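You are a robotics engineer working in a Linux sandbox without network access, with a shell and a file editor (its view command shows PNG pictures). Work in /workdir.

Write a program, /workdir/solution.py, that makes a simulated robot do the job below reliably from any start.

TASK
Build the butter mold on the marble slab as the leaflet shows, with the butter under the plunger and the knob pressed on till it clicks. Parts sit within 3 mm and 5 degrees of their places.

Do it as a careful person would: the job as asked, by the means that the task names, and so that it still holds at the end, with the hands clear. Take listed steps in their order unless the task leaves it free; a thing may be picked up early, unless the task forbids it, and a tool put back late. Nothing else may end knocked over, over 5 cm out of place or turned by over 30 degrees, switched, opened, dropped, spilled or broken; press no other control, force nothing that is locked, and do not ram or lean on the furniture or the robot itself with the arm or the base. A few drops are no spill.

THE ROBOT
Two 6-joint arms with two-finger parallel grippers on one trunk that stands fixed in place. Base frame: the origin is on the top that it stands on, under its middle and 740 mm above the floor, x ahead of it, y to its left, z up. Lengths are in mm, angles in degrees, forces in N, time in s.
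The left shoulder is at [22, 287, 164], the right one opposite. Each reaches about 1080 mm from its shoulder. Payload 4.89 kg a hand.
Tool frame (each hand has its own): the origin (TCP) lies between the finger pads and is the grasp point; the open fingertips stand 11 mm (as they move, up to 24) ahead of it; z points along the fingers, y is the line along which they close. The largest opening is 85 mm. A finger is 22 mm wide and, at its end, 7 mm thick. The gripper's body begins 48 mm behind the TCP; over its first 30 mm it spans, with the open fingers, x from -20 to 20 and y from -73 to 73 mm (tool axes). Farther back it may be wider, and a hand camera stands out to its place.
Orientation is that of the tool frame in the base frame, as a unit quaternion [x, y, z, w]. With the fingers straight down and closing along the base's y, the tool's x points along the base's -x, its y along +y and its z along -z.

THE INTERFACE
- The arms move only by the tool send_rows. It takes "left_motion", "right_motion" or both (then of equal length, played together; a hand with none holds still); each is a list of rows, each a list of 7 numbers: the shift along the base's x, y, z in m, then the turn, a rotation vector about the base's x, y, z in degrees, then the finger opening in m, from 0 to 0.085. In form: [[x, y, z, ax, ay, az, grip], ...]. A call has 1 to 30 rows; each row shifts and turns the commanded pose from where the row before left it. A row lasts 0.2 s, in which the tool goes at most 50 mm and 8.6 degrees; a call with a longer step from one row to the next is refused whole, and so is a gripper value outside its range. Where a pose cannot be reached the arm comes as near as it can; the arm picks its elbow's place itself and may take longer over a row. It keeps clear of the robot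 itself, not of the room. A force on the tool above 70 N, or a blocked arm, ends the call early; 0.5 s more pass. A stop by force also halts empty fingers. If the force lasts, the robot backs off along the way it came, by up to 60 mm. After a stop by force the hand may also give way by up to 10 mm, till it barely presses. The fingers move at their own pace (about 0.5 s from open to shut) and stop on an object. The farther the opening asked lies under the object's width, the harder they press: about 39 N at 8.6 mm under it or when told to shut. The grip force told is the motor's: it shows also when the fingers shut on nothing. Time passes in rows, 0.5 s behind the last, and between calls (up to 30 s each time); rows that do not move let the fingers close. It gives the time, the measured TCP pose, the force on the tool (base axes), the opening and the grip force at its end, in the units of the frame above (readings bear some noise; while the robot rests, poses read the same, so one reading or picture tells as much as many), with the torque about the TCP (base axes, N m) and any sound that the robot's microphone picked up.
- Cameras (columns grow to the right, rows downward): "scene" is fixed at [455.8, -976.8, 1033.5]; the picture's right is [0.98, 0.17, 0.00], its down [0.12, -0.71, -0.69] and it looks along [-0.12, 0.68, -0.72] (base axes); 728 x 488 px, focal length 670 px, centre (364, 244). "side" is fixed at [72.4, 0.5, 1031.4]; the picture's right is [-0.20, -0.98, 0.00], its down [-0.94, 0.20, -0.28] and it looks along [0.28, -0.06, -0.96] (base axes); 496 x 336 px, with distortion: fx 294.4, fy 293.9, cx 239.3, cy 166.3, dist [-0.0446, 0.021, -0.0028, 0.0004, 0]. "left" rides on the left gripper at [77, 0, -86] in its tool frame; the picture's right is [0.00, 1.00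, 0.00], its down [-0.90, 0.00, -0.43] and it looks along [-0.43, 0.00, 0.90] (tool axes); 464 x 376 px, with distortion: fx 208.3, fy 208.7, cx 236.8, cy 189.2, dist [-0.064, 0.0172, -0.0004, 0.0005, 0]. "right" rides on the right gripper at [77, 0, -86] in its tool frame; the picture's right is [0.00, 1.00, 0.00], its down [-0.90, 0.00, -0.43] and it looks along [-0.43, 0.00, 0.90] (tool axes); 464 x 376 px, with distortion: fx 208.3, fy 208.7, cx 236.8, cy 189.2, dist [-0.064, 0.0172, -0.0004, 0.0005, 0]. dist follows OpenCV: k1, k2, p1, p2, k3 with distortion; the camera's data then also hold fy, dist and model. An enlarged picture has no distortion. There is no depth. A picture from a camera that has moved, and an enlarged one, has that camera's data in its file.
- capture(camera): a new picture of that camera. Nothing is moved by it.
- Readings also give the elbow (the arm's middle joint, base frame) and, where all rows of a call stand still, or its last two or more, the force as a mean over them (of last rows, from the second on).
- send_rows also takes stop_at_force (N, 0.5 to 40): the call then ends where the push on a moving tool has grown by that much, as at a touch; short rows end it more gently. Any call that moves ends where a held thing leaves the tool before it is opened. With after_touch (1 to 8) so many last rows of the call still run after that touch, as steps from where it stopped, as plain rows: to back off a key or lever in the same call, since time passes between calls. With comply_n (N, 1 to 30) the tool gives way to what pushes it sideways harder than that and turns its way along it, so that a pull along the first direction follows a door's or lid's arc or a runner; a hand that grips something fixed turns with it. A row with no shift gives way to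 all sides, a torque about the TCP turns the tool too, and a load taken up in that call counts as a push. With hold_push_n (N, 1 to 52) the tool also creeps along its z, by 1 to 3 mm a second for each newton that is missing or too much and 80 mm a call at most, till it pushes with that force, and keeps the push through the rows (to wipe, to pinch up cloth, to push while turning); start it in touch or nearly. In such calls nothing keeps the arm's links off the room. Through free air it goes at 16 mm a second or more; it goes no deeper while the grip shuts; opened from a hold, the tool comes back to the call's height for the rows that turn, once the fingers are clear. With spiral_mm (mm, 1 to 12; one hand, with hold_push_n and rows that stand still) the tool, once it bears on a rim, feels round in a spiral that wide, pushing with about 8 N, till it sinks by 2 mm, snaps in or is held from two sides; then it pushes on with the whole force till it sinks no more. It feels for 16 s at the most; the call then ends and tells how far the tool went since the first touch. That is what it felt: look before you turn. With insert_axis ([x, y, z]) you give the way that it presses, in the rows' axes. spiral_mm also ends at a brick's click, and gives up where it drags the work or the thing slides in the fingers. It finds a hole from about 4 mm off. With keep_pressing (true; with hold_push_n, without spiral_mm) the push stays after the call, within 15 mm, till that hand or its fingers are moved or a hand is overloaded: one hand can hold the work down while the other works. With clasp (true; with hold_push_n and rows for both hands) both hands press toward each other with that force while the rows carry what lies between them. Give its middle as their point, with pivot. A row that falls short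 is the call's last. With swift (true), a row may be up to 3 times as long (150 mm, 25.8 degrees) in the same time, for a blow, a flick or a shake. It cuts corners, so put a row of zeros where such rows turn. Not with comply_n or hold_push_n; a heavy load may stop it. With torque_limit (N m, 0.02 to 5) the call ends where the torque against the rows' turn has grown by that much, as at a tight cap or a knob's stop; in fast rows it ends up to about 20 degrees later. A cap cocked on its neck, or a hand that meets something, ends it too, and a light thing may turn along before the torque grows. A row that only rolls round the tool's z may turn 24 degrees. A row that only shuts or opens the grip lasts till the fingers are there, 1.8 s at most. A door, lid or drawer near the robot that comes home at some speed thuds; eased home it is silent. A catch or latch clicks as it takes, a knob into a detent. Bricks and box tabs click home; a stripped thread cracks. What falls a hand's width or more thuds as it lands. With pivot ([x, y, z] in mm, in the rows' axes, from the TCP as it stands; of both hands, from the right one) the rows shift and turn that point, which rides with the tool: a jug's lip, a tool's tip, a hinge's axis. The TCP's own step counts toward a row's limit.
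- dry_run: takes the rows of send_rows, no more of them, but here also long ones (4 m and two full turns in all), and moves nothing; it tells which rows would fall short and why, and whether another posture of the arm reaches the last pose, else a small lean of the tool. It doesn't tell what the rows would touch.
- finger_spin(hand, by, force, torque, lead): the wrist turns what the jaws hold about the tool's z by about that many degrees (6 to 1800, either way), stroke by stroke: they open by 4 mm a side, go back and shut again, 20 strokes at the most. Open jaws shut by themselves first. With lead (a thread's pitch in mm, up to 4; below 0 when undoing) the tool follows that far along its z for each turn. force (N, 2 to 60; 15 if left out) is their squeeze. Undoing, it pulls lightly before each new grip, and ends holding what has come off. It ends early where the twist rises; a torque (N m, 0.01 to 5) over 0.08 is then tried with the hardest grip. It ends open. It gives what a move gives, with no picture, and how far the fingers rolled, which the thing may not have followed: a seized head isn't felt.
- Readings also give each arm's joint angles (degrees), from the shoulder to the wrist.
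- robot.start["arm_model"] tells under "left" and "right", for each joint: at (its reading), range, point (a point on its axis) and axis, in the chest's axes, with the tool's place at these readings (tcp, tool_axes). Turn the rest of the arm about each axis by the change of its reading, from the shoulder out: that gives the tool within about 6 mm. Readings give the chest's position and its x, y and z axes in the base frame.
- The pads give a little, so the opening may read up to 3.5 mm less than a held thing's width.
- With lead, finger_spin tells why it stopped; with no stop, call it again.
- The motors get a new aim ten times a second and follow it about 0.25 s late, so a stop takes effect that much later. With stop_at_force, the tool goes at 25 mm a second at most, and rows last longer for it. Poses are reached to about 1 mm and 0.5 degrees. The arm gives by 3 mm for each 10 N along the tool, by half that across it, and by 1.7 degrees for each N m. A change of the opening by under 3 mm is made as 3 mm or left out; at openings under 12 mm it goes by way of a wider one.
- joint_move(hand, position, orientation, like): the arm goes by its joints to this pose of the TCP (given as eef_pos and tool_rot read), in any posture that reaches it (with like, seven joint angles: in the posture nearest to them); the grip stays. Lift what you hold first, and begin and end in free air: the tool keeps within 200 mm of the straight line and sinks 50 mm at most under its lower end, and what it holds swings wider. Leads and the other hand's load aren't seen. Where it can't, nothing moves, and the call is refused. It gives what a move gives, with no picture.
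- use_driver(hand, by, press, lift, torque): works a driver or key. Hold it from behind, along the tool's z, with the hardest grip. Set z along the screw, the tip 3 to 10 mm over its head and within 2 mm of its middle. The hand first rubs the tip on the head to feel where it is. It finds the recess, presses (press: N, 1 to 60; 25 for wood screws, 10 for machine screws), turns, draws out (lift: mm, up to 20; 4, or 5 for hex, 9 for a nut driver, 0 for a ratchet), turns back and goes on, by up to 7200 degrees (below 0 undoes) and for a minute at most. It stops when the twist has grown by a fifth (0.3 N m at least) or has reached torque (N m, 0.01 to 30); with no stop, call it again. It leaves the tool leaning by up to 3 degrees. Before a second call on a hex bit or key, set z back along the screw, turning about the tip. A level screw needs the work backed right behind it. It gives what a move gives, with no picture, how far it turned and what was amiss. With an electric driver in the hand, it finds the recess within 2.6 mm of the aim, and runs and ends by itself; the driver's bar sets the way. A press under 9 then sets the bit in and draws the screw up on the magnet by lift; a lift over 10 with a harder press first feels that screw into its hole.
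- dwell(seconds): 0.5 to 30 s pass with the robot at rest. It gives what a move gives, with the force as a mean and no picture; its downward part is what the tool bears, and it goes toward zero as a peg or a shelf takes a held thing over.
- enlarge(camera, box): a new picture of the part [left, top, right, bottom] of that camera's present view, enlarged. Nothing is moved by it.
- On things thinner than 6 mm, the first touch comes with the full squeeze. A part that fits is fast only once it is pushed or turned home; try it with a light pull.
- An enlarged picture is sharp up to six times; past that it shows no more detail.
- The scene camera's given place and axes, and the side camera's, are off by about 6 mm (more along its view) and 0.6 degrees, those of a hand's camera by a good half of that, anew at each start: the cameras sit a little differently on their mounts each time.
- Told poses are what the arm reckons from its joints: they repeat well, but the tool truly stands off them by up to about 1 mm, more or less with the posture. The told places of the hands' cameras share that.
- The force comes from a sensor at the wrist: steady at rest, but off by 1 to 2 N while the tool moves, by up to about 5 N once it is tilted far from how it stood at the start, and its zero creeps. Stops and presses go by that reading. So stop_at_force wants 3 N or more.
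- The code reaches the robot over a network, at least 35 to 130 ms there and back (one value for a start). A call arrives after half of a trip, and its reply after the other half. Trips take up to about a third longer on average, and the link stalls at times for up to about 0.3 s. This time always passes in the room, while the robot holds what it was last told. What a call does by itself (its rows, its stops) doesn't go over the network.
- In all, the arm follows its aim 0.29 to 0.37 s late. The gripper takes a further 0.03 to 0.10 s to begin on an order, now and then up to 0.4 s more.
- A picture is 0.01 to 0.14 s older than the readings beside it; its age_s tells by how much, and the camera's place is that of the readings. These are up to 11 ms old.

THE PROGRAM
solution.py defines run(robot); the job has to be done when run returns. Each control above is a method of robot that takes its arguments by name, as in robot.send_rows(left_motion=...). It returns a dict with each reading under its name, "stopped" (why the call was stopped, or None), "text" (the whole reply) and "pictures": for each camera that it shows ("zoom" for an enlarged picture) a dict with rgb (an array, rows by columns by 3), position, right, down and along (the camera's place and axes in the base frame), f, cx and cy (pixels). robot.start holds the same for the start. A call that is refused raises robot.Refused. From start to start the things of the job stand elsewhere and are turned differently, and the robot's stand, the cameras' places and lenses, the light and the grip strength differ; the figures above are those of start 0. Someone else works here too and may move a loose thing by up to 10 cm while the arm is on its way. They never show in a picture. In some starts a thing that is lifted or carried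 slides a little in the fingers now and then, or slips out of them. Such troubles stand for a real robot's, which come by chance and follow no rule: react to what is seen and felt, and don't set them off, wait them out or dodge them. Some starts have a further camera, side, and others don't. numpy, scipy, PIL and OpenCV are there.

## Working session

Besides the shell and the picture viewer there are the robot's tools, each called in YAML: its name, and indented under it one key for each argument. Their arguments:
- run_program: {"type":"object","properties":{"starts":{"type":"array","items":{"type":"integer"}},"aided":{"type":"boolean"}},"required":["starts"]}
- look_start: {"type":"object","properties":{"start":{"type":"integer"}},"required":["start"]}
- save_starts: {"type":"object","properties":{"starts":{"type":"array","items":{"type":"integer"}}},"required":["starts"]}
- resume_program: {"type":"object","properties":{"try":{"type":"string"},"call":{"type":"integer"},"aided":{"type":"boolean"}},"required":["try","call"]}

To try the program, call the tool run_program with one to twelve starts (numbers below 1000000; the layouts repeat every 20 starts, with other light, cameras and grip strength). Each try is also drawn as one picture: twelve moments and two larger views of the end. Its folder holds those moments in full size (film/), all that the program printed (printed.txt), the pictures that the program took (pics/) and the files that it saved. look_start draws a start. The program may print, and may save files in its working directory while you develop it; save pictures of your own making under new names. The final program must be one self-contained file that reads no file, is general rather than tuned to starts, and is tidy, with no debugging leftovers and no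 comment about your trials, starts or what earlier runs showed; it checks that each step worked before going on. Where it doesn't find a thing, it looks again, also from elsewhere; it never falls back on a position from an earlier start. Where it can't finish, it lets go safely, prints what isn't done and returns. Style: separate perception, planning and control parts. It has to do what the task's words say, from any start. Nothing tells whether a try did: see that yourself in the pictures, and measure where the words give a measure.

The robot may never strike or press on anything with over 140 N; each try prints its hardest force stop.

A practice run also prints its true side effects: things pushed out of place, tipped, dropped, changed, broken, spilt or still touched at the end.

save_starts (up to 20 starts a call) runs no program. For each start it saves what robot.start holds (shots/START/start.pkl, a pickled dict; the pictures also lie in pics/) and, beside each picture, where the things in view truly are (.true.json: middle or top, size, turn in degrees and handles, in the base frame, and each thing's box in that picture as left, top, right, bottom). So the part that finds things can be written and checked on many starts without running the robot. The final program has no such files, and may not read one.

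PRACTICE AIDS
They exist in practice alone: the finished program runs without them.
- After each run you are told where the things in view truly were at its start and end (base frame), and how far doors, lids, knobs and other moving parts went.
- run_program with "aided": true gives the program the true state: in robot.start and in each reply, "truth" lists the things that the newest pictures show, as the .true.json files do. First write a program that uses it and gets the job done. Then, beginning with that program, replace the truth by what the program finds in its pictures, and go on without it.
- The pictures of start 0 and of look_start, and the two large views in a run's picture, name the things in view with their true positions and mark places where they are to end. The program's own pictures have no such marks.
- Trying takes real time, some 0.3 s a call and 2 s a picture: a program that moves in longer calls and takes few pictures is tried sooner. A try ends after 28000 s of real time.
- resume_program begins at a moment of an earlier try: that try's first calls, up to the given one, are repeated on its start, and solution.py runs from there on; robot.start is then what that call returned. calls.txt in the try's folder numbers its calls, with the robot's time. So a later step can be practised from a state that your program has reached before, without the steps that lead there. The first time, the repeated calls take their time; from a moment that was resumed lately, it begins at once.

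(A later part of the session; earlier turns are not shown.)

```bash
cd /workdir && for d in runs/04[4-9]_* runs/05*; do n=$(grep -c "has slid" $d/log.txt 2>/dev/null); [ "${n:-0}" -gt 0 ] && { echo "== $d"; grep -B1 "has slid" $d/log.txt | grep measure | cut -c1-120; }; done | head -120
```

```text
== runs/044_start81
[290   632]   measure plunger 0.91 off [-12.57  -1.97  49.75  -1.35   3.64   0.55] # 74 6.8s 
== runs/044_start84
[190   384]   measure short board 0.74 off [ 6.3  -0.41 66.37 -1.32  0.04 -0.33] # 55 6.8s 
[231   486]   measure butter 0.69 off [ 3.07  2.1  51.28 -0.25 -8.81  0.66] # 65 5.9s 
[238   505]   measure butter 0.73 off [ -3.4   -1.55 110.69   0.35   9.32  -0.52] # 68 6.1s 
== runs/044_start86
[229   481]   measure butter 0.85 off [  0.21   1.64 103.06  -1.02  -0.24  -0.03] # 63 0.9s 
== runs/046_start93
[242   510]   measure plunger 0.92 off [ 0.36 -0.93 79.6  -0.83 -0.15  8.42] # 60 1.0s 
== runs/046_start94
[ 91   153]   measure long board 0.91 off [-3.33 -0.44 56.59 -0.49  0.16  0.07] # 32 0.5s 
== runs/046_start98
[112   210]   measure long board 0.70 off [-1.46  1.16  5.11  0.57  0.33 -0.39] # 32 1.2s 
[122   233]   measure long board 0.93 off [-0.48 -0.3  -0.32 -0.14  0.04 -0.13] # 36 1.2s 
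== runs/047_start1100
[197   426]   measure butter 0.67 off [  4.94   1.03 101.04   1.34 -12.49  -0.84] # 50 5.9s 
[203   446]   measure butter 0.86 off [ -4.42  -3.87 111.82  -0.76  12.59   0.68] # 52 1.3s 
== runs/047_start1201
[218   480]   measure butter 0.68 off [ -0.88   1.61 102.55   2.22  -0.41   1.55] # 60 5.2s 
== runs/047_start1403
[178   389]   measure short board 0.81 off [ 0.32  0.14 82.45  0.3  -0.98 -0.09] # 44 6.9s 
== runs/048_start1403
[176   369]   measure short board 0.83 off [-2.08  0.09 81.45  0.62  0.78  0.15] # 19 6.3s 
== runs/052_start3113
[155   303]   measure short board 0.85 off [ 0.33  1.38 80.7  -0.06  0.02  0.27] # 39 6.6s 
[208   465]   measure short board 0.61 off [  6.2   -1.49  61.13  -0.79  -6.26 -15.02] # 57 7.1s 
== runs/052_start3416
[258   555]   measure plunger 0.92 off [-0.25  0.4  65.59 -0.36 -0.33 -0.77] # 59 1.9s 
[296   652]   measure yoke 0.96 off [ 2.81  0.71 83.74  0.16  3.08 -0.39] # 68 1.2s 
== runs/052_start3517
[205   476]   measure butter 0.84 off [ -0.79   0.35 101.29  -1.16   0.14  -0.03] # 52 0.8s 
== runs/052_start4004
[175   381]   measure short board 0.82 off [ 0.2   1.21 84.05  0.94  0.34  0.71] # 49 7.3s 
[246   573]   measure butter 0.61 off [ 1.79  0.32 99.71  0.86 -5.5   1.02] # 66 1.4s 
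== runs/058_start5000
[200   423]   measure butter 0.66 off [ 2.25  2.26 51.97  0.47 -8.63  1.3 ] # 51 5.6s 
[207   442]   measure butter 0.87 off [ -2.7   -2.2  107.84   0.38   8.41  -1.45] # 53 1.0s 
[214   462]   measure butter 0.51 off [-3.56 -1.57 93.58  0.1  21.66 -0.69] # 56 5.5s 
[221   485]   measure butter 0.83 off [ -1.22  -0.3  125.62   0.81 -21.5    0.94] # 59 1.3s 
[250   568]   measure butter 0.64 off [ 0.22 -1.72 97.86  0.06 13.82 -1.71] # 64 5.8s 
[258   594]   measure butter 0.79 off [  1.45   5.18 111.     1.37 -13.92   2.03] # 67 5.6s 
== runs/058_start5484
[230   455]   measure butter 0.72 off [ 3.66  2.13 51.55 -0.5  -9.13  0.12] # 64 6.0s 
[237   475]   measure butter 0.73 off [ -2.56  -2.42 110.65   0.26   9.02  -0.14] # 67 5.4s 
== runs/058_start6010
[124   219]   measure long board 0.88 off [ 0.83  0.24 44.61  0.63  0.19  0.05] # 41 6.2s 
```

```bash
cd /workdir && grep -n "def sides_to_observe" -A22 src/30_planning.py; grep -n "def plan_view" -A40 src/30_planning.py; grep -n "def screens" -A14 src/*.py; ls runs/058_start5000/pics | sed -n '1,6p;100,110p'; sed -n 195,202p runs/058_start5000/calls.txt | cut -c1-200; ls dev
```

```text
324:def sides_to_observe(closing):
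325-    """Options for a flat view of a part in the other hand, whose fingers close along that line."""
326-    return [(abs(slant - 55) / 15 + 1 - abs(bearing(azimuth, 90) @ closing) + farther / 40,
327-             bearing(azimuth, slant), 260 + farther)
328-            for azimuth in range(0, 360, 20) for slant in (40, 55, 65) for farther in (0, 60)]
329-
330-
331-def plan_view(space, target, options, watch=None):
332-    """A route to the best viewpoint among options of (cost, direction, distance), or None.
333-
334-    The points to watch should be in plain sight, and a short way for the joints is preferred.
335-    """
336-    stance = space.stance
337-    watch = target[None] if watch is None else watch
338-    tools = np.concatenate([viewpoints(target, *option[1:]) for option in options])
339-    costs = np.repeat([option[0] for option in options], len(tools) // len(options))
340-    travel = abs(joints_for(stance.hand, tools) - joints_for(stance.hand, stance.tool))
341-    costs = costs + travel @ [1, 1, 1, 1, 1, 0.5] / 150 + angle(tools[:, :3, 2], -UP) / 60
342-    usable = np.flatnonzero(in_range(joints_for(stance.hand, tools)))
343-    usable = usable[reachable(stance.hand, tools[usable], stance.opening)]
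344-    ranked = []
345-    for index in usable[space.scene.cheapest(costs[usable], 400)]:
346-        if len(ranked) >= 4 and costs[index] > sorted(ranked)[0][0]:
331:def plan_view(space, target, options, watch=None):
332-    """A route to the best viewpoint among options of (cost, direction, distance), or None.
333-
334-    The points to watch should be in plain sight, and a short way for the joints is preferred.
335-    """
336-    stance = space.stance
337-    watch = target[None] if watch is None else watch
338-    tools = np.concatenate([viewpoints(target, *option[1:]) for option in options])
339-    costs = np.repeat([option[0] for option in options], len(tools) // len(options))
340-    travel = abs(joints_for(stance.hand, tools) - joints_for(stance.hand, stance.tool))
341-    costs = costs + travel @ [1, 1, 1, 1, 1, 0.5] / 150 + angle(tools[:, :3, 2], -UP) / 60
342-    usable = np.flatnonzero(in_range(joints_for(stance.hand, tools)))
343-    usable = usable[reachable(stance.hand, tools[usable], stance.opening)]
344-    ranked = []
345-    for index in usable[space.scene.cheapest(costs[usable], 400)]:
346-        if len(ranked) >= 4 and costs[index] > sorted(ranked)[0][0]:
347-            break
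348-        if space.is_open(tools[index]):
349-            ranked.append((costs[index] + 8 * (1 - space.sees(tools[index], watch)), index))
350-    for _, index in sorted(ranked)[:6]:
351-        legs = space.route(tools[index])
352-        if legs:
353-            return legs
354-    return None
355-
356-
357-@dataclass
358-class Access:
359-    """How a hand comes at a part, to take it or to leave it, while the other hand stands by.
360-
361-    With the fingers at the opening, it moves straight between outside and the tool pose;
362-    with the part in its fingers, straight between the tool pose and above.
363-    """
364-    tool: np.ndarray
365-    opening: float
366-    other: Stance
367-    outside: np.ndarray
368-    above: np.ndarray = None
369-
370-
371-def slants_from_base(stance):
src/30_planning.py:170:def screens(stance, other):
src/30_planning.py-171-    """The parts of the robot that may block the view of the stance's camera."""
src/30_planning.py-172-    return [stance.fingers(with_housing=False), other.fingers()] + stance.limbs(6) + other.limbs(9)
src/30_planning.py-173-
src/30_planning.py-174-
src/30_planning.py-175-class Space:
src/30_planning.py-176-    """The free space of one arm among the things, beside the other arm in any of its stances."""
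src/30_planning.py-177-
src/30_planning.py-178-    def __init__(self, scene, stance, others, moved=None):
src/30_planning.py-179-        """Moved maps things to poses at which they are to be thought of instead."""
src/30_planning.py-180-        self.scene, self.stance, self.others = scene, stance, others
src/30_planning.py-181-        self.things = [Thing(thing.shape, (moved or {}).get(thing, thing.pose))
src/30_planning.py-182-                       for thing in scene.things if thing is not stance.load]
src/30_planning.py-183-        self.things += [other.fingers() for other in others]
src/30_planning.py-184-
000_left.json
000_left.png
000_right.json
000_right.png
000_scene.json
000_scene.png
085_zoom.png
086_zoom.json
086_zoom.png
088_zoom.json
088_zoom.png
089_zoom.json
089_zoom.png
097_zoom.json
097_zoom.png
098_zoom.json
098_zoom.png
195 412.0 s enlarge
196 414.1 s enlarge
197 414.2 s enlarge
198 422.8 s send_rows
199 422.9 s enlarge
200 423.0 s enlarge
201 432.3 s send_rows
202 434.3 s send_rows
cal9.pkl
cases0.pkl
cases1.pkl
col0.py
col1.py
cols.pkl
dbg.py
dims.py
dims2.py
dims3.py
ed.py
exp10.py
exp11.py
exp12.py
exp13.py
exp14.py
exp15.py
exp16.py
exp2.py
exp3.py
exp4.py
exp5.py
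exp6.py
exp7.py
exp8.py
exp9.py
exp_noconfirm.py
fit0.py
gather1.py
gather2.py
h.py
h2.py
h3.py
kin0.py
log.txt
lv.py
lv10.py
lv11.py
lv2.py
lv3.py
lv4.py
lv5.py
lv6.py
lv7.py
lv8.py
lv9.py
lvS.pkl
mc.py
mc2.py
mounts.pkl
selfc.py
show.py
t1.py
t10.py
t11.py
t12.py
t13.py
t14.py
t15.py
t16.py
t17.py
t18.py
t19.py
t2.py
t20.py
t21.py
t22.py
t23.py
t24.py
t25.py
t3.py
t30.py
t31.py
t32.py
t33.py
t34.py
t35.py
t36.py
t37.py
t38.py
t4.py
t40.py
t41.py
t5.py
t6.py
t7.py
t8.py
t9.py
top.py
```

```bash
cd /workdir && cat runs/058_start5000/pics/085_zoom.json | head -40; ls runs/058_start5000/pics | grep -E "^(19[5-9]|20[0-9])"; ls runs/058_start5000/*.pkl; sed -n 1,175p src/30_planning.py
```

```text
{"position": [486.3, -128.1, 202.2], "right": [0.4709, -0.3515, -0.8091], "down": [-0.1781, -0.9362, 0.3031], "along": [-0.864, 0.0013, -0.5035], "f": 326.6, "cx": 265.8, "cy": 291.5, "age_s": 0.122}196_zoom.json
196_zoom.png
197_zoom.json
197_zoom.png
201_zoom.json
201_zoom.png
202_zoom.json
202_zoom.png
209_zoom.json
209_zoom.png
runs/058_start5000/level_74.pkl
runs/058_start5000/level_75.pkl
runs/058_start5000/state_110.pkl
runs/058_start5000/state_142.pkl
runs/058_start5000/state_177.pkl
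runs/058_start5000/state_294.pkl
runs/058_start5000/state_321.pkl
runs/058_start5000/state_354.pkl
runs/058_start5000/state_385.pkl
runs/058_start5000/state_53.pkl
runs/058_start5000/state_81.pkl
# ======================================================================================
# Planning
# ======================================================================================

HANDS = ("right", "left")
OTHER = {"right": "left", "left": "right"}
# The left arm is the mirror image of the right one.
MIRROR = {"right": np.array([1.0, 1.0, 1.0]), "left": np.array([1.0, -1.0, 1.0])}
SHOULDER = np.array([60.0, -420.0, 164.0])
UPPER_ARM, FOREARM, WRIST_SIDE, WRIST_AHEAD, HAND_LENGTH = 425, 392, 134, 100, 242
# Joint ranges, less a reserve and less the postures in which the wrist or the elbow is singular.
JOINT_RANGE = np.array([[-100, 120], [-72, 105], [15, 161], [-60, 267], [22, 158], [-170, 170]])
LINK_RADII = np.array([75, 60, 60, 50, 55, 38, 40, 40, 40])
ALL_LINKS = np.arange(9)
WIDE_OPEN = 85.0
SELF_MARGIN = 37
ARMS_MARGIN = 75
TRAVEL_MARGIN, PASSING_MARGIN = 14, 10     # where a way ends, and along it
SLIDE_MARGIN = 20
TRAVEL_FLOOR = 62       # with the margin, this clears any loose part, wherever it has been put
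MEETING_PLACES = np.array([shift(*spot) @ turned for spot, turned in zip(
    np.random.default_rng(0).uniform((170, -170, 210), (370, 170, 400), (4 * len(ALL_TURNS), 3)),
    itertools.cycle(ALL_TURNS))])
REARED_JOINTS = np.array([25, -18, 72, 100, 90, 0])
HOME = {"right": shift(300, -250, 350) @ DOWN, "left": shift(300, 330, 350) @ DOWN}


def joints_for(hand, tools):
    """Inverse kinematics in the arm's usual posture; NaN where a pose is out of reach."""
    x, _, z, tcp = (np.reshape(tools, (-1, 4, 4))[:, :3] * MIRROR[hand][:, None]).transpose(2, 0, 1)
    wrist = tcp - HAND_LENGTH * z - SHOULDER
    with np.errstate(invalid="ignore"):
        pan = np.arctan2(wrist[:, 1], wrist[:, 0]) - np.arcsin(WRIST_SIDE / length(wrist[:, :2]))
        out = np.c_[np.cos(pan), np.sin(pan), 0 * pan]
        side = np.cross(UP, out)
        ahead = unit(np.cross(z, side))
        far, high = ((wrist - WRIST_AHEAD * ahead) * out).sum(1), (wrist - WRIST_AHEAD * ahead) @ UP
        elbow = np.arccos((far ** 2 + high ** 2 - UPPER_ARM ** 2 - FOREARM ** 2)
                          / (2 * UPPER_ARM * FOREARM))
    lift = np.arctan2(far, high) - np.arctan2(FOREARM * np.sin(elbow),
                                              UPPER_ARM + FOREARM * np.cos(elbow))
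    pitch = lift + elbow + np.arctan2(ahead @ UP, (ahead * out).sum(1))
    swing = np.radians(angle(z, side))
    roll = np.arctan2((np.cross(-ahead, x) * z).sum(1), -(ahead * x).sum(1))
    return np.degrees(np.c_[pan, lift, elbow, pitch, swing, roll])


def arm_at(hand, joints):
    """Forward kinematics: the tool poses, and both ends of each link's capsule."""
    pan, lift, elbow, pitch, swing, roll = np.radians(np.reshape(joints, (-1, 6))).T[..., None]
    out = np.c_[np.cos(pan), np.sin(pan), 0 * pan]
    side = np.cross(UP, out)
    upper, fore, ahead = (np.sin(a) * out + np.cos(a) * UP
                          for a in (lift, lift + elbow, lift + elbow - pitch + np.pi / 2))
    z = np.cos(swing) * side - np.sin(swing) * np.cross(ahead, side)
    x = -np.cos(roll) * ahead - np.sin(roll) * np.cross(z, ahead)
    shoulder = SHOULDER + 0 * out
    bend = shoulder + UPPER_ARM * upper + 7 * side
    end = bend + FOREARM * fore
    wrist = end + (WRIST_SIDE - 7) * side + WRIST_AHEAD * ahead
    links = np.array([
        (shoulder - 160 * UP, shoulder - 100 * UP), (shoulder - 100 * UP, shoulder + 20 * UP),
        (shoulder + 38 * side, shoulder + 158 * side),
        (shoulder + 138 * side, shoulder + 138 * side + 400 * upper),
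        (bend + 10 * side, bend + 140 * side), (bend, end), (end - 20 * side, end + 120 * side),
        (wrist - 110 * ahead, wrist + 10 * ahead), (wrist - 20 * z, wrist + 100 * z)])
    x, z, tcp = (vector * MIRROR[hand] for vector in (x, z, wrist + HAND_LENGTH * z))
    tools = np.tile(np.eye(4), (len(x), 1, 1))
    tools[:, :3] = np.stack([x, np.cross(z, x), z, tcp], 2)
    return tools, links.transpose(2, 0, 1, 3) * MIRROR[hand]


def in_range(joints):
    return np.all((joints > JOINT_RANGE[:, 0]) & (joints < JOINT_RANGE[:, 1]), axis=-1)


def carried(tools, points):
    """The points of the tool frame at each of the tool poses."""
    return points @ tools[:, :3, :3].transpose(0, 2, 1) + tools[:, None, :3, 3]


def link_balls(links, which):
    """Balls that fill the chosen links: their centres and radii."""
    centres = np.linspace(links[:, which, 0], links[:, which, 1], 9, axis=2)
    return centres.reshape(len(links), -1, 3), np.repeat(LINK_RADII[which], 9)


def hand_balls(tools, opening):
    """Balls that fill the gripper: their centres and radii."""
    half, tip = opening / 2, fingertip_reach(opening)
    balls = np.array([(0, 0, -120, 42), (0, 0, -90, 42), (82, 0, -99, 20), (55, 0, -108, 16),
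                      (0, 0, -55, 24), (-47, 0, -103, 16)]
                     + [ball for s in (1, -1) for ball in (
                         (0, s * (40 + half / 4), -58, 23), (0, s * (half + 10), tip - 38, 17),
                         (0, s * (half + 6), tip - 11, 12))])
    return carried(tools, balls[:, :3]), balls[:, 3]


def joined(*groups):
    return np.concatenate([g[0] for g in groups], 1), np.concatenate([g[1] for g in groups])


def gap_to_links(balls, links, which):
    """For each posture, the least gap between the balls and the chosen links."""
    start = links[:, None, which, 0]
    axis = links[:, None, which, 1] - start
    offset = balls[0][:, :, None] - start
    along = ((offset * axis).sum(-1) / (axis * axis).sum(-1)).clip(0, 1)
    gaps = length(offset - along[..., None] * axis) - balls[1][:, None] - LINK_RADII[which]
    return gaps.min((1, 2))


def reachable(hand, tools, opening):
    """Which tool poses the arm can take without coming near itself or near another posture."""
    joints = joints_for(hand, tools)
    wrists = tools[:, :3, 3] - HAND_LENGTH * tools[:, :3, 2] - SHOULDER * MIRROR[hand]
    good = in_range(joints) & (length(wrists[:, :2]) > WRIST_SIDE + 25)
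    if good.any():
        tools, links = arm_at(hand, joints[good])
        fist = hand_balls(tools, opening)
        good[good] = np.minimum.reduce([
            gap_to_links(joined(link_balls(links, [6, 7, 8]), fist), links, [0, 1, 2, 3]),
            gap_to_links(link_balls(links, [5]), links, [0, 1, 2]),
            gap_to_links(fist, links, [5])]) > SELF_MARGIN
    return good


@dataclass
class Stance:
    """A hand's pose and opening, and the thing it holds with that thing's pose in the tool."""
    hand: str
    tool: np.ndarray
    opening: float
    load: Thing = None
    hold: np.ndarray = field(default_factory=lambda: np.eye(4))

    def fingers(self, with_housing=True):
        return Thing(gripper(round(self.opening), with_housing), self.tool)

    def links(self):
        return arm_at(self.hand, joints_for(self.hand, self.tool))[1]

    def limbs(self, count):
        """The arm's first links as things that hide what lies behind them."""
        things = []
        for (start, end), radius in zip(self.links[0, :count], LINK_RADII):
            along = Rotation.align_vectors([end - start], [UP])[0].as_matrix()
            things.append(Thing(rod(radius, round(length(end - start))), pose(along, start)))
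        return things


def apart(one, two):
    """Whether both arms keep clear of each other, for each of the stances' tool poses."""
    fists = [hand_balls(np.reshape(each.tool, (-1, 4, 4)), each.opening) for each in (one, two)]
    return ((gap_to_links(link_balls(one.links, ALL_LINKS[2:]), two.links, ALL_LINKS) > ARMS_MARGIN)
            & (gap_to_links(fists[0], two.links, ALL_LINKS) > SELF_MARGIN)
            & (gap_to_links(fists[1], one.links, ALL_LINKS) > SELF_MARGIN))


def resting(hand):
    return Stance(hand, HOME[hand], WIDE_OPEN)


def reared(hand):
    """The arm drawn up high, which lets the other one work close to its base."""
    return Stance(hand, arm_at(hand, REARED_JOINTS)[0][0], WIDE_OPEN)


def screens(stance, other):
    """The parts of the robot that may block the view of the stance's camera."""
    return [stance.fingers(with_housing=False), other.fingers()] + stance.limbs(6) + other.limbs(9)


class Space:
```

```bash
cd /workdir && sed -n 1,441p src/10_models.py
```

```text
# ======================================================================================
# Models
# ======================================================================================

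class Solid:
    """A convex piece of a shape."""

    def __init__(self, rings, colour=None):
        points = np.concatenate(rings)
        hull = ConvexHull(points)
        self.corners = points[hull.vertices]
        self.faces = points[hull.simplices]
        self.planes = np.unique(hull.equations.round(3), axis=0)
        self.low, self.high = points.min(0), points.max(0)
        self.colour = colour

    def inside(self):
        """Points well inside, on a grid."""
        counts = np.ceil((self.high - self.low) / 9).astype(int)
        axes = [low + (high - low) * (np.arange(n) + 0.5) / n
                for low, high, n in zip(self.low, self.high, counts)]
        grid = np.array(list(itertools.product(*axes)))
        return grid[self.distance(grid, 1) < -2]

    def distance(self, points, horizon):
        """A lower bound of each point's distance, below zero inside."""
        result = length(points - points.clip(self.low, self.high))
        near = result < horizon
        by_planes = (points[near] @ self.planes[:, :3].T + self.planes[:, 3]).max(1)
        result[near] = np.where(result[near] > 0, np.maximum(result[near], by_planes), by_planes)
        return result

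    def hides(self, points, eye, swell):
        """Which points have this solid, grown by swell, between them and the eye."""
        middle, rays = (self.low + self.high) / 2, eye - points
        near = length(np.cross(middle - points, unit(rays))) < length(self.high - middle) + 2
        height = points[near] @ self.planes[:, :3].T + self.planes[:, 3] - swell
        slope = rays[near] @ self.planes[:, :3].T
        crossing = -height / np.where(np.abs(slope) < 1e-9, 1e-9, slope)
        entering = slope <= -1e-9
        near[near] = (np.where(entering, crossing, 0).max(1).clip(min=0)
                      < np.where(entering, 1, crossing).min(1).clip(max=1))
        return near


@dataclass(eq=False)
class Grip:
    """A way to hold a part: the tool's pose in the part's frame."""
    tool: np.ndarray
    width: float
    cost: float


class Shape:
    """A rigid body: convex solids that hide and collide, and the edges that pictures show.

    The rests are the ways in which it can lie on the table, the handiest one first.
    """

    def __init__(self, name, solids, edges=None, symmetries=(np.eye(4),), rests=(np.eye(4),),
                 grips=()):
        self.name, self.solids, self.colour = name, solids, solids[0].colour
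        self.symmetries, self.rests, self.grips = np.array(symmetries), rests, grips
        self.grip_tools = np.array([grip.tool for grip in grips])
        self.grip_costs = np.array([grip.cost for grip in grips])
        self.corners = np.concatenate([solid.corners for solid in solids])
        self.centre = (self.corners.min(0) + self.corners.max(0)) / 2
        self.radius = length(self.corners - self.centre).max()
        if edges is not None:
            counts = np.maximum(1, (length(edges[:, 1] - edges[:, 0]) / 2.5).round()).astype(int)
            parts = np.concatenate([(np.arange(n) + 0.5) / n for n in counts])[:, None]
            start, end, self.left, self.right = np.repeat(edges, counts, 0).transpose(1, 0, 2)
            self.marks, self.tangents = start + parts * (end - start), unit(end - start)
            self.sharp = angle(self.left, self.right) > 42

    def skin(self):
        """Points all over the surface, for collision checks."""
        points = []
        for a, b, c in np.concatenate([solid.faces for solid in self.solids]):
            n = int(max(length(b - a), length(c - a), length(c - b)) / 5) + 1
            i, j = np.array([(i, j) for i in range(n + 1) for j in range(n + 1 - i)]).T / n
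            points.append(a + np.outer(i, b - a) + np.outer(j, c - a))
        points = np.concatenate([self.corners] + points)
        return points[np.unique(np.floor(points / 7), axis=0, return_index=True)[1]]

    def grounded(self, turned):
        """The pose with that turn, the middle over the origin and the lowest point at zero."""
        centred = turned @ shift(*-self.centre)
        return raised(centred, -apply(centred, self.corners)[:, 2].min())


@dataclass(eq=False)
class Thing:
    shape: Shape
    pose: np.ndarray = field(default_factory=lambda: np.eye(4))

    def __str__(self):
        return self.shape.name

    @property
    def centre(self):
        return apply(self.pose, self.shape.centre)

    @property
    def corners(self):
        return apply(self.pose, self.shape.corners)

    def distance(self, points, horizon):
        """A lower bound of each point's distance; it is tight up to the horizon."""
        result = length(points - self.centre) - self.shape.radius
        near = result < horizon
        if near.any():
            local = apply(inverse(self.pose), points[near])
            result[near] = np.min([s.distance(local, horizon) for s in self.shape.solids], axis=0)
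        return result

    def hides(self, points, eye, swell):
        hidden = length(np.cross(self.centre - points, unit(eye - points))) < self.shape.radius + 2
        if hidden.any():
            into = inverse(self.pose)
            local, eye = apply(into, points[hidden]), apply(into, eye)
            hidden[hidden] = np.any([s.hides(local, eye, swell) for s in self.shape.solids], axis=0)
        return hidden

    def nearest(self, wanted):
        """Of the poses that look like the wanted one, the one least turned from this thing's."""
        if self.shape is KNOB:
            (xx, xy), (yx, yy) = (inverse(wanted) @ self.pose)[:2, :2]
            return wanted @ turn("z", np.degrees(np.arctan2(yx - xy, xx + yy)))
        return max(wanted @ self.shape.symmetries,
                   key=lambda option: np.sum(option[:3, :3] * self.pose[:3, :3]))

    def deviation(self, wanted):
        """How far the middle is from the wanted pose (mm) and how far it is turned (degrees)."""
        return (length(self.centre - apply(wanted, self.shape.centre)),
                length(untwist(inverse(self.nearest(wanted)) @ self.pose)[3:]))


def rectangle(size_x, size_y, radius=0.0, at=(0, 0)):
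    corners = np.array([[1, 1], [-1, 1], [-1, -1], [1, -1]]) * (
        np.array([size_x, size_y]) / 2 - radius) + at
    if not radius:
        return corners
    arcs = np.radians(np.linspace(0, 90, 5) + 90 * np.arange(4)[:, None])
    return (corners[:, None] + radius * np.dstack([np.cos(arcs), np.sin(arcs)])).reshape(-1, 2)


def prism(outline, *heights):
    return [np.c_[outline, np.full(len(outline), z)] for z in heights]


def lathe(profile, x=0.0):
    arc = np.radians(np.arange(0, 360, 12))
    return [np.c_[x + r * np.cos(arc), r * np.sin(arc), np.full(len(arc), z)] for r, z in profile]


def block(xs, ys, zs):
    return [np.array(list(itertools.product(xs, ys, zs)), float)]


def plank(half_outline):
    """A board 10 mm thick, standing in the xz plane, from the right half of its outline."""
    x, z = np.array(half_outline + [(-x, z) for x, z in half_outline[::-1]], float).T
    return [np.c_[x, np.full(len(x), y), z] for y in (5, -5)]


def edges_of(rings, hollow=False):
    """Edges of the surface through the rings: start, end and the normals of both faces."""
    rings = np.array(rings)
    onward = np.roll(rings, -1, 1)
    across = onward - rings
    walls = unit(np.cross(across[:-1] + across[1:], rings[1:] - rings[:-1])) * (-1 if hollow else 1)
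    cap = np.broadcast_to(unit(np.cross(rings[0], onward[0]).sum(0)), rings[:1].shape)
    faces = np.concatenate([-cap, walls, cap])
    around = np.stack([rings, onward, faces[:-1], faces[1:]], 2)
    along = np.stack([rings[:-1], rings[1:], walls, np.roll(walls, 1, 1)], 2)
    return np.concatenate([around, along]).reshape(-1, 4, 3)


def fingertip_reach(opening):
    """How far the fingertips stand ahead of the TCP; the fingers swing on links of 57 mm."""
    return np.sqrt(57.1 ** 2 - (opening / 2 - 4.9) ** 2) - 32.4


def grips(width, point, depth, leans=(0,), frame=np.eye(4), cost=0.0):
    """Grips that close along the frame's y and come from its +z, leaning about y.

    The lower corner of their pads, which are 22 mm wide, lies depth under the point.
    """
    return [Grip(shift(*point) @ frame @ shift(0, 0, 11 * np.sin(np.radians(abs(lean))) - depth)
                 @ turn("y", lean) @ DOWN @ turn("z", flip) @ shift(0, 0, -fingertip_reach(width)),
                 width, cost + abs(lean) / 10)
            for lean in leans for flip in (0, 180)]


def spread(limit, step):
    return np.arange(-limit, limit + 1, step)


def half_turns(axes, centre=(0, 0, 0)):
    """The identity and the half turns about the given axes through the centre."""
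    there = shift(*centre)
    return [np.eye(4)] + [there @ turn(axis, 180) @ inverse(there) for axis in axes]


def mirrored(some_grips, symmetries):
    return [Grip(same @ grip.tool, grip.width, grip.cost)
            for same in symmetries for grip in some_grips]


def board_grips(half_length, height, offsets):
    """By the faces from above; besides, by the faces from other sides or across the height."""
    found = []
    for x in offsets:
        found += grips(10, (x, 0, height), 32, spread(50, 10), cost=abs(x) / 8)
    spare = grips(10, (half_length, 0, height / 2), 22, spread(60, 20), turn("y", 90), 8)
    for x in (0, half_length - 12):
        spare += grips(10, (x, 0, 0), 22, spread(60, 20), turn("y", 180), 8)
    spare += grips(10, (half_length - 12, 0, height), 22, spread(60, 20), cost=8)
    for x in (0, half_length - 9, -half_length + 9, half_length / 2.5, -half_length / 2.5):
        for depth in (8, 6):
            spare += grips(height, (x, -5, height / 2), depth, spread(60, 15), turn("x", 90),
                           16 - depth)
    return found + mirrored(spare, half_turns("z"))


def make_long_board():
    outline = plank([(75, 0), (75, 60), (55.5, 60), (55.5, 34), (44.5, 34), (44.5, 60)])
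    pieces = [((-75, 75), (0, 34)), ((-44.5, 44.5), (0, 60)), ((55.5, 75), (0, 60)),
              ((-75, -55.5), (0, 60))]
    return Shape("long board", [Solid(block(xs, (-5, 5), zs), "light") for xs, zs in pieces],
                 edges_of(outline), half_turns("z"), BOARD_RESTS, board_grips(75, 60, (0, -20, 20)))


def make_short_board():
    outline = plank([(26.5, 0), (26.5, 26), (37.5, 26), (37.5, 0), (52, 0), (52, 52)])
    pieces = [((-52, 52), (26, 52)), ((-26.5, 26.5), (0, 52)), ((37.5, 52), (0, 52)),
              ((-52, -37.5), (0, 52))]
    peg = lathe([(4, 52), (4, 67), (3, 68)])
    solids = [Solid(block(xs, (-5, 5), zs), "dark") for xs, zs in pieces] + [Solid(peg, "light")]
    return Shape("short board", solids, np.r_[edges_of(outline), edges_of(peg)], half_turns("z"),
                 BOARD_RESTS, board_grips(52, 52, (0, -8, 8)))


def make_butter():
    rounding = [(4 - 4 * np.sin(a), 4 - 4 * np.cos(a)) for a in np.radians([15, 45, 75, 90])]
    levels = rounding + [(inset, 30 - z) for inset, z in rounding[::-1]]
    rings = [prism(rectangle(84 - 2 * inset, 48 - 2 * inset, 4 - inset), z)[0]
             for inset, z in levels]
    symmetries = half_turns("xyz", (0, 0, 15))
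    ways = []
    for x in (-15, 0, 15):
        ways += grips(48, (x, 0, 30), 13, spread(45, 15), cost=abs(x) / 8)
    ways += grips(48, (42, 0, 15), 18, spread(45, 15), turn("y", 90), 8)
    for x in (-28, 0, 28):
        ways += grips(30, (x, 24, 15), 18, spread(45, 15), turn("x", -90), 8)
    return Shape("butter", [Solid(rings, "butter")], edges_of(rings), symmetries,
                 (*BOARD_RESTS, turn("y", 90)), mirrored(ways, symmetries))


def make_plunger():
    pieces = [prism(rectangle(88, 52), 0, 11), lathe([(8, 11), (8, 55.5), (6.5, 57)]),
              lathe([(5, 57), (5, 65.5), (3.5, 67)])]
    ways = []
    for yaw, lean in itertools.product((0, 90, 45, 135), spread(105, 15)):
        ways += grips(16, (0, 0, 42), 14, frame=turn("z", yaw) @ turn("y", lean),
                      cost=abs(lean) / 10 + (yaw % 90 > 0))
    for x in (-32, 0, 32):
        ways += grips(52, (x, 0, 0), 10, spread(45, 15), turn("y", 180), 10)
    for x in (-32, 32):
        ways += grips(52, (x, 0, 11), 9, spread(45, 15), cost=10)
        ways += grips(11, (x, 0, 5.5), 8, spread(45, 15), turn("y", 90 * np.sign(x))
                      @ turn("z", 90), 10)
    return Shape("plunger", [Solid(rings, "light") for rings in pieces],
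                 np.concatenate([edges_of(rings) for rings in pieces]), half_turns("z"),
                 [np.eye(4), turn("x", 108), turn("y", 125)], ways)


def make_yoke():
    body = prism(rectangle(132, 36, 8), 0, 12)
    holes = [lathe([(r, 0), (r, 12)], x) for r, x in ((8.9, 0), (4.65, -50), (4.65, 50))]
    symmetries = half_turns("xyz", (0, 0, 6))
    ways = []
    for x in (0, 12, 25, 38, 50):
        for depth in (10, 8):
            ways += grips(36, (x, 0, 12), depth, spread(70, 10), cost=x / 12 + (10 - depth))
        ways += grips(12, (x, 18, 6), 18, spread(45, 15), turn("x", -90), 10)
    ways += grips(36, (66, 0, 6), 22, spread(20, 20), turn("y", 90), 10)
    return Shape("yoke", [Solid(body, "dark")],
                 np.concatenate([edges_of(body)] + [edges_of(hole, True) for hole in holes]),
                 symmetries, BOARD_RESTS, mirrored(ways, symmetries))


def make_knob():
    head = lathe([(10.5, 12), (17.5, 16), (19, 22), (19, 27), (15, 33), (7, 36)])
    neck = lathe([(10.5, 0), (10.5, 12)])
    socket = edges_of(lathe([(6.4, 0), (5.2, 1.2)]), True)[:30]
    symmetries = [turn("z", yaw) for yaw in range(0, 360, 15)]
    ways = []
    for lean, depth in itertools.product(range(-165, 181, 15), (10, 5)):
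        ways += grips(38, (0, 0, 24), depth, frame=turn("y", lean),
                      cost=abs(lean) / 10 + 10 - depth)
    return Shape("knob", [Solid(head, "dark"), Solid(neck, "dark")],
                 np.r_[edges_of(head), edges_of(neck), socket], symmetries,
                 [np.eye(4), turn("x", 75), turn("x", 180)], mirrored(ways, symmetries[:12]))


def make_slab():
    body = prism(rectangle(190, 140), 0, 28)
    grooves = [edges_of(prism(rectangle(151.6, 11.2, at=(0, y)), 20, 28), True) for y in (-32, 32)]
    return Shape("slab", [Solid(body, "white")], np.concatenate([edges_of(body)] + grooves),
                 half_turns("z"))


def make_green_board(name, width, ribs, rib_top):
    pieces = [prism(rectangle(width, 230, 12), 0, 8)] + [prism(rib, 8, rib_top) for rib in ribs]
    return Shape(name, [Solid(rings, "green") for rings in pieces],
                 np.concatenate([edges_of(rings) for rings in pieces]))


@functools.lru_cache(maxsize=None)
def gripper(opening, with_housing=True):
    """The gripper in the tool frame; without its housing, what its own camera sees of it."""
    half, tip = opening / 2, fingertip_reach(opening)
    knuckle_y, knuckle_z = 64 + opening / 9, -66 - opening / 5
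    pieces = [block((-20, 20), (-26, 26), (-48,)) + block((-22, 22), (-43, 43), (-78, -100))]
    for side in (1, -1):
        pieces.append(block((-11, 11), (side * half, side * (half + 7.5)), (tip - 38, tip)))
        pieces.append(block((-9, 9), (side * (half + 2), side * (half + 14)), (tip - 42, tip - 6)))
        pieces.append(block((-14, 14), (side * (half + 2), side * (half + 22)), (tip - 39,))
                      + block((-19.5, 19.5), (side * (half + 1), side * (half + 16)), (tip - 47,))
                      + block((-19.5, 19.5), (side * 7, side * 20), (-88,))
                      + block((-14, 14), (side * knuckle_y,), (knuckle_z - 6, knuckle_z + 6)))
    if with_housing:
        pieces += [[ring[::3] for ring in lathe([(40, -150), (40, -97)])],
                   block((-58, -36), (-16, 16), (-122, -84)),
                   block((64, 103), (-16, 16), (-118, -79)),
                   block((36, 70), (-9, 9), (-124, -98))]
    return Shape("gripper", [Solid(rings) for rings in pieces])


@functools.lru_cache(maxsize=None)
def rod(radius, span):
    rings = lathe([(radius, -20), (radius, span + 20)])
    return Shape("link", [Solid([ring[::3] for ring in rings])])


BOARD_RESTS = (np.eye(4), turn("x", 90))
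LONG, SHORT, BUTTER = make_long_board(), make_short_board(), make_butter()
PLUNGER, YOKE, KNOB, SLAB = make_plunger(), make_yoke(), make_knob(), make_slab()
TRAY = make_green_board("tray", 220, [rectangle(8, 60, at=(x, -70)) for x in (-30, 30)], 18)
RACK = make_green_board("rack", 200, [rectangle(60, 6, at=(0, y + side))
                                      for y in (-81, -27, 27, 81) for side in (-8.8, 8.8)], 20)
# The leaflet's frame lies in the middle of its front foot, with x toward the wall.
LEAFLET = Shape("leaflet", [Solid(block((-3, 196), (-215, 215), (0,))
                                  + block((145, 160), (-215, 215), (268,)))])
HANGINGS = Shape("things on the wall", [Solid(block((-110, 0), (-900, 900), (400, 1000)))])
CAMERA_POST = Shape("camera post", [
    Solid(lathe([(54, 0), (54, 85)])), Solid(block((-125, 76), (-33, 33), (80, 130))),
    Solid(block((-400, 25), (-30, 30), (130,)) + block((-400, -100), (-30, 30), (900,)))])
CAMERA = pose(Rotation.from_matrix(np.array([[0, 1, 0], [-0.902, 0, -0.431],
                                             [-0.431, 0, 0.902]]).T).as_matrix(), (77, 0, -86))


@dataclass(frozen=True, eq=False)
class Step:
    """A part and its place in the slab's frame.

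    It first engages entry above that place. The guides are points of earlier steps' parts,
    in the slab's frame, that it has to meet wherever they truly are.
    """
    name: str
    shape: Shape
    place: np.ndarray
    entry: float
    guides: tuple = ()


WALLS = ((0, (0, 32, 75)), (1, (0, -32, 75)), (2, (50, 0, 75)), (3, (-50, 0, 75)))
STEPS = (
    Step("first long board", LONG, shift(0, 32, 20), 8),
    Step("second long board", LONG, shift(0, -32, 20), 8),
    Step("first short board", SHORT, shift(50, 0, 28) @ turn("z", 90), 52,
         ((0, (50, 32, 70)), (1, (50, -32, 70)))),
    Step("second short board", SHORT, shift(-50, 0, 28) @ turn("z", 90), 52,
         ((0, (-50, 32, 70)), (1, (-50, -32, 70)))),
    Step("butter", BUTTER, shift(0, 0, 28), 52, WALLS),
    Step("plunger", PLUNGER, shift(0, 0, 58), 22, WALLS),
    Step("yoke", YOKE, shift(0, 0, 80), 45, ((2, (50, 0, 92)), (3, (-50, 0, 92)))),
    Step("knob", KNOB, shift(0, 0, 115), 10, ((5, (0, 0, 122)),)),
)


class Scene:
    """What is known of the table: the things on it, those lost from sight, and those built in."""

    def __init__(self):
        self.things = [Thing(CAMERA_POST)]
        self.lost, self.built = [], []
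        self.slab = Thing(SLAB)
        self.wall = 700.0
        self.setbacks, self.chance = 0, np.random.default_rng(0)

    @property
    def mold(self):
        return [self.slab] + self.built

    def cheapest(self, costs, count=None):
        """The indices of the finite costs, in rising order; setbacks bring other options up."""
        shaken = costs + 0.7 * self.setbacks * self.chance.random(len(costs))
        return np.argsort(shaken)[:np.isfinite(costs).sum()][:count]

    def loose(self, shape):
        return [thing for thing in self.things if thing.shape is shape and thing not in self.built]

    def lose(self, thing):
        self.things = [other for other in self.things if other is not thing]
        self.lost = [other for other in self.lost if other is not thing] + [thing]

    def regain(self, thing, place):
        self.lost.remove(thing)
        self.things.append(thing)
        thing.pose = place

    def seat(self, step):
        """The pose that the step's part has to take, given where its guides truly are."""
        wanted = self.slab.pose @ step.place
        if not step.guides:
            return wanted
        meant = apply(self.slab.pose, [point for _, point in step.guides])
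        found = np.array([apply(self.built[index].pose @ inverse(self.built[index].nearest(
            self.slab.pose @ STEPS[index].place)), point)
            for (index, _), point in zip(step.guides, meant)])
        before, after = ((points - points.mean(0)) @ [1, 1j, 0] for points in (meant, found))
        yaw = np.angle(np.vdot(before, after), deg=True) if len(meant) == 2 else 0
        return (shift(*found.mean(0)[:2], 0) @ turn("z", yaw) @ shift(*-meant.mean(0)[:2], 0)
                @ wanted)
```

```bash
cd /workdir && for d in runs/058_start5000 runs/044_start84 runs/052_start4004; do ls $d/pics | grep -c zoom.png; grep -c enlarge $d/calls.txt; ls $d/pics | grep zoom.png | head -70 | cut -c1-3 | tr '\n' ' '; echo; grep enlarge $d/calls.txt | head -70 | cut -d' ' -f1 | tr '\n' ' '; echo; done; df -h /workdir | tail -1
```

```text
170
170
007 008 009 010 011 014 017 019 022 025 027 030 032 035 038 039 040 041 042 043 044 045 046 047 049 050 051 052 053 054 055 056 057 058 060 061 062 063 064 065 066 069 072 076 084 085 086 088 089 097 098 104 105 108 110 114 122 123 124 126 127 133 134 139 140 144 146 149 157 158 
5 6 7 8 9 11 13 15 17 19 21 23 25 27 29 30 31 32 33 34 35 36 37 38 39 40 41 42 43 44 45 46 47 48 49 50 51 52 53 54 55 57 59 62 68 69 70 72 73 80 81 85 86 88 90 93 99 100 101 103 104 109 110 114 115 118 120 123 129 130 
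179
179
006 007 008 009 010 013 016 019 021 024 026 029 032 034 038 039 040 041 042 043 044 046 047 048 049 050 051 052 053 054 055 058 059 060 061 062 064 065 066 067 068 069 070 073 075 076 078 079 081 082 083 084 086 087 088 091 094 099 109 110 111 114 115 117 118 120 121 130 131 136 
5 6 7 8 9 11 13 15 17 19 21 23 25 27 30 31 32 33 34 35 36 37 38 39 40 41 42 43 44 45 46 48 49 50 51 52 53 54 55 56 57 58 59 61 63 64 66 67 68 69 70 71 72 73 74 76 78 82 89 90 91 94 95 97 98 100 101 108 109 113 
170
170
006 007 008 009 010 013 016 019 021 024 026 029 032 034 039 040 041 042 044 045 046 047 048 049 050 051 053 054 055 056 057 058 059 060 063 064 066 067 068 069 070 072 073 076 077 078 081 082 083 086 087 088 091 092 093 096 097 099 100 103 105 111 119 120 121 122 125 127 132 140 
5 6 7 8 9 11 13 15 17 19 21 23 25 27 31 32 33 34 35 36 37 38 39 40 41 42 43 44 45 46 47 48 49 50 52 53 55 56 57 58 59 60 61 63 64 65 67 68 69 71 72 73 75 76 77 79 80 82 83 85 87 91 98 99 100 101 103 105 109 115 
/dev/vda        252G  5.9G   76G   8% /
```

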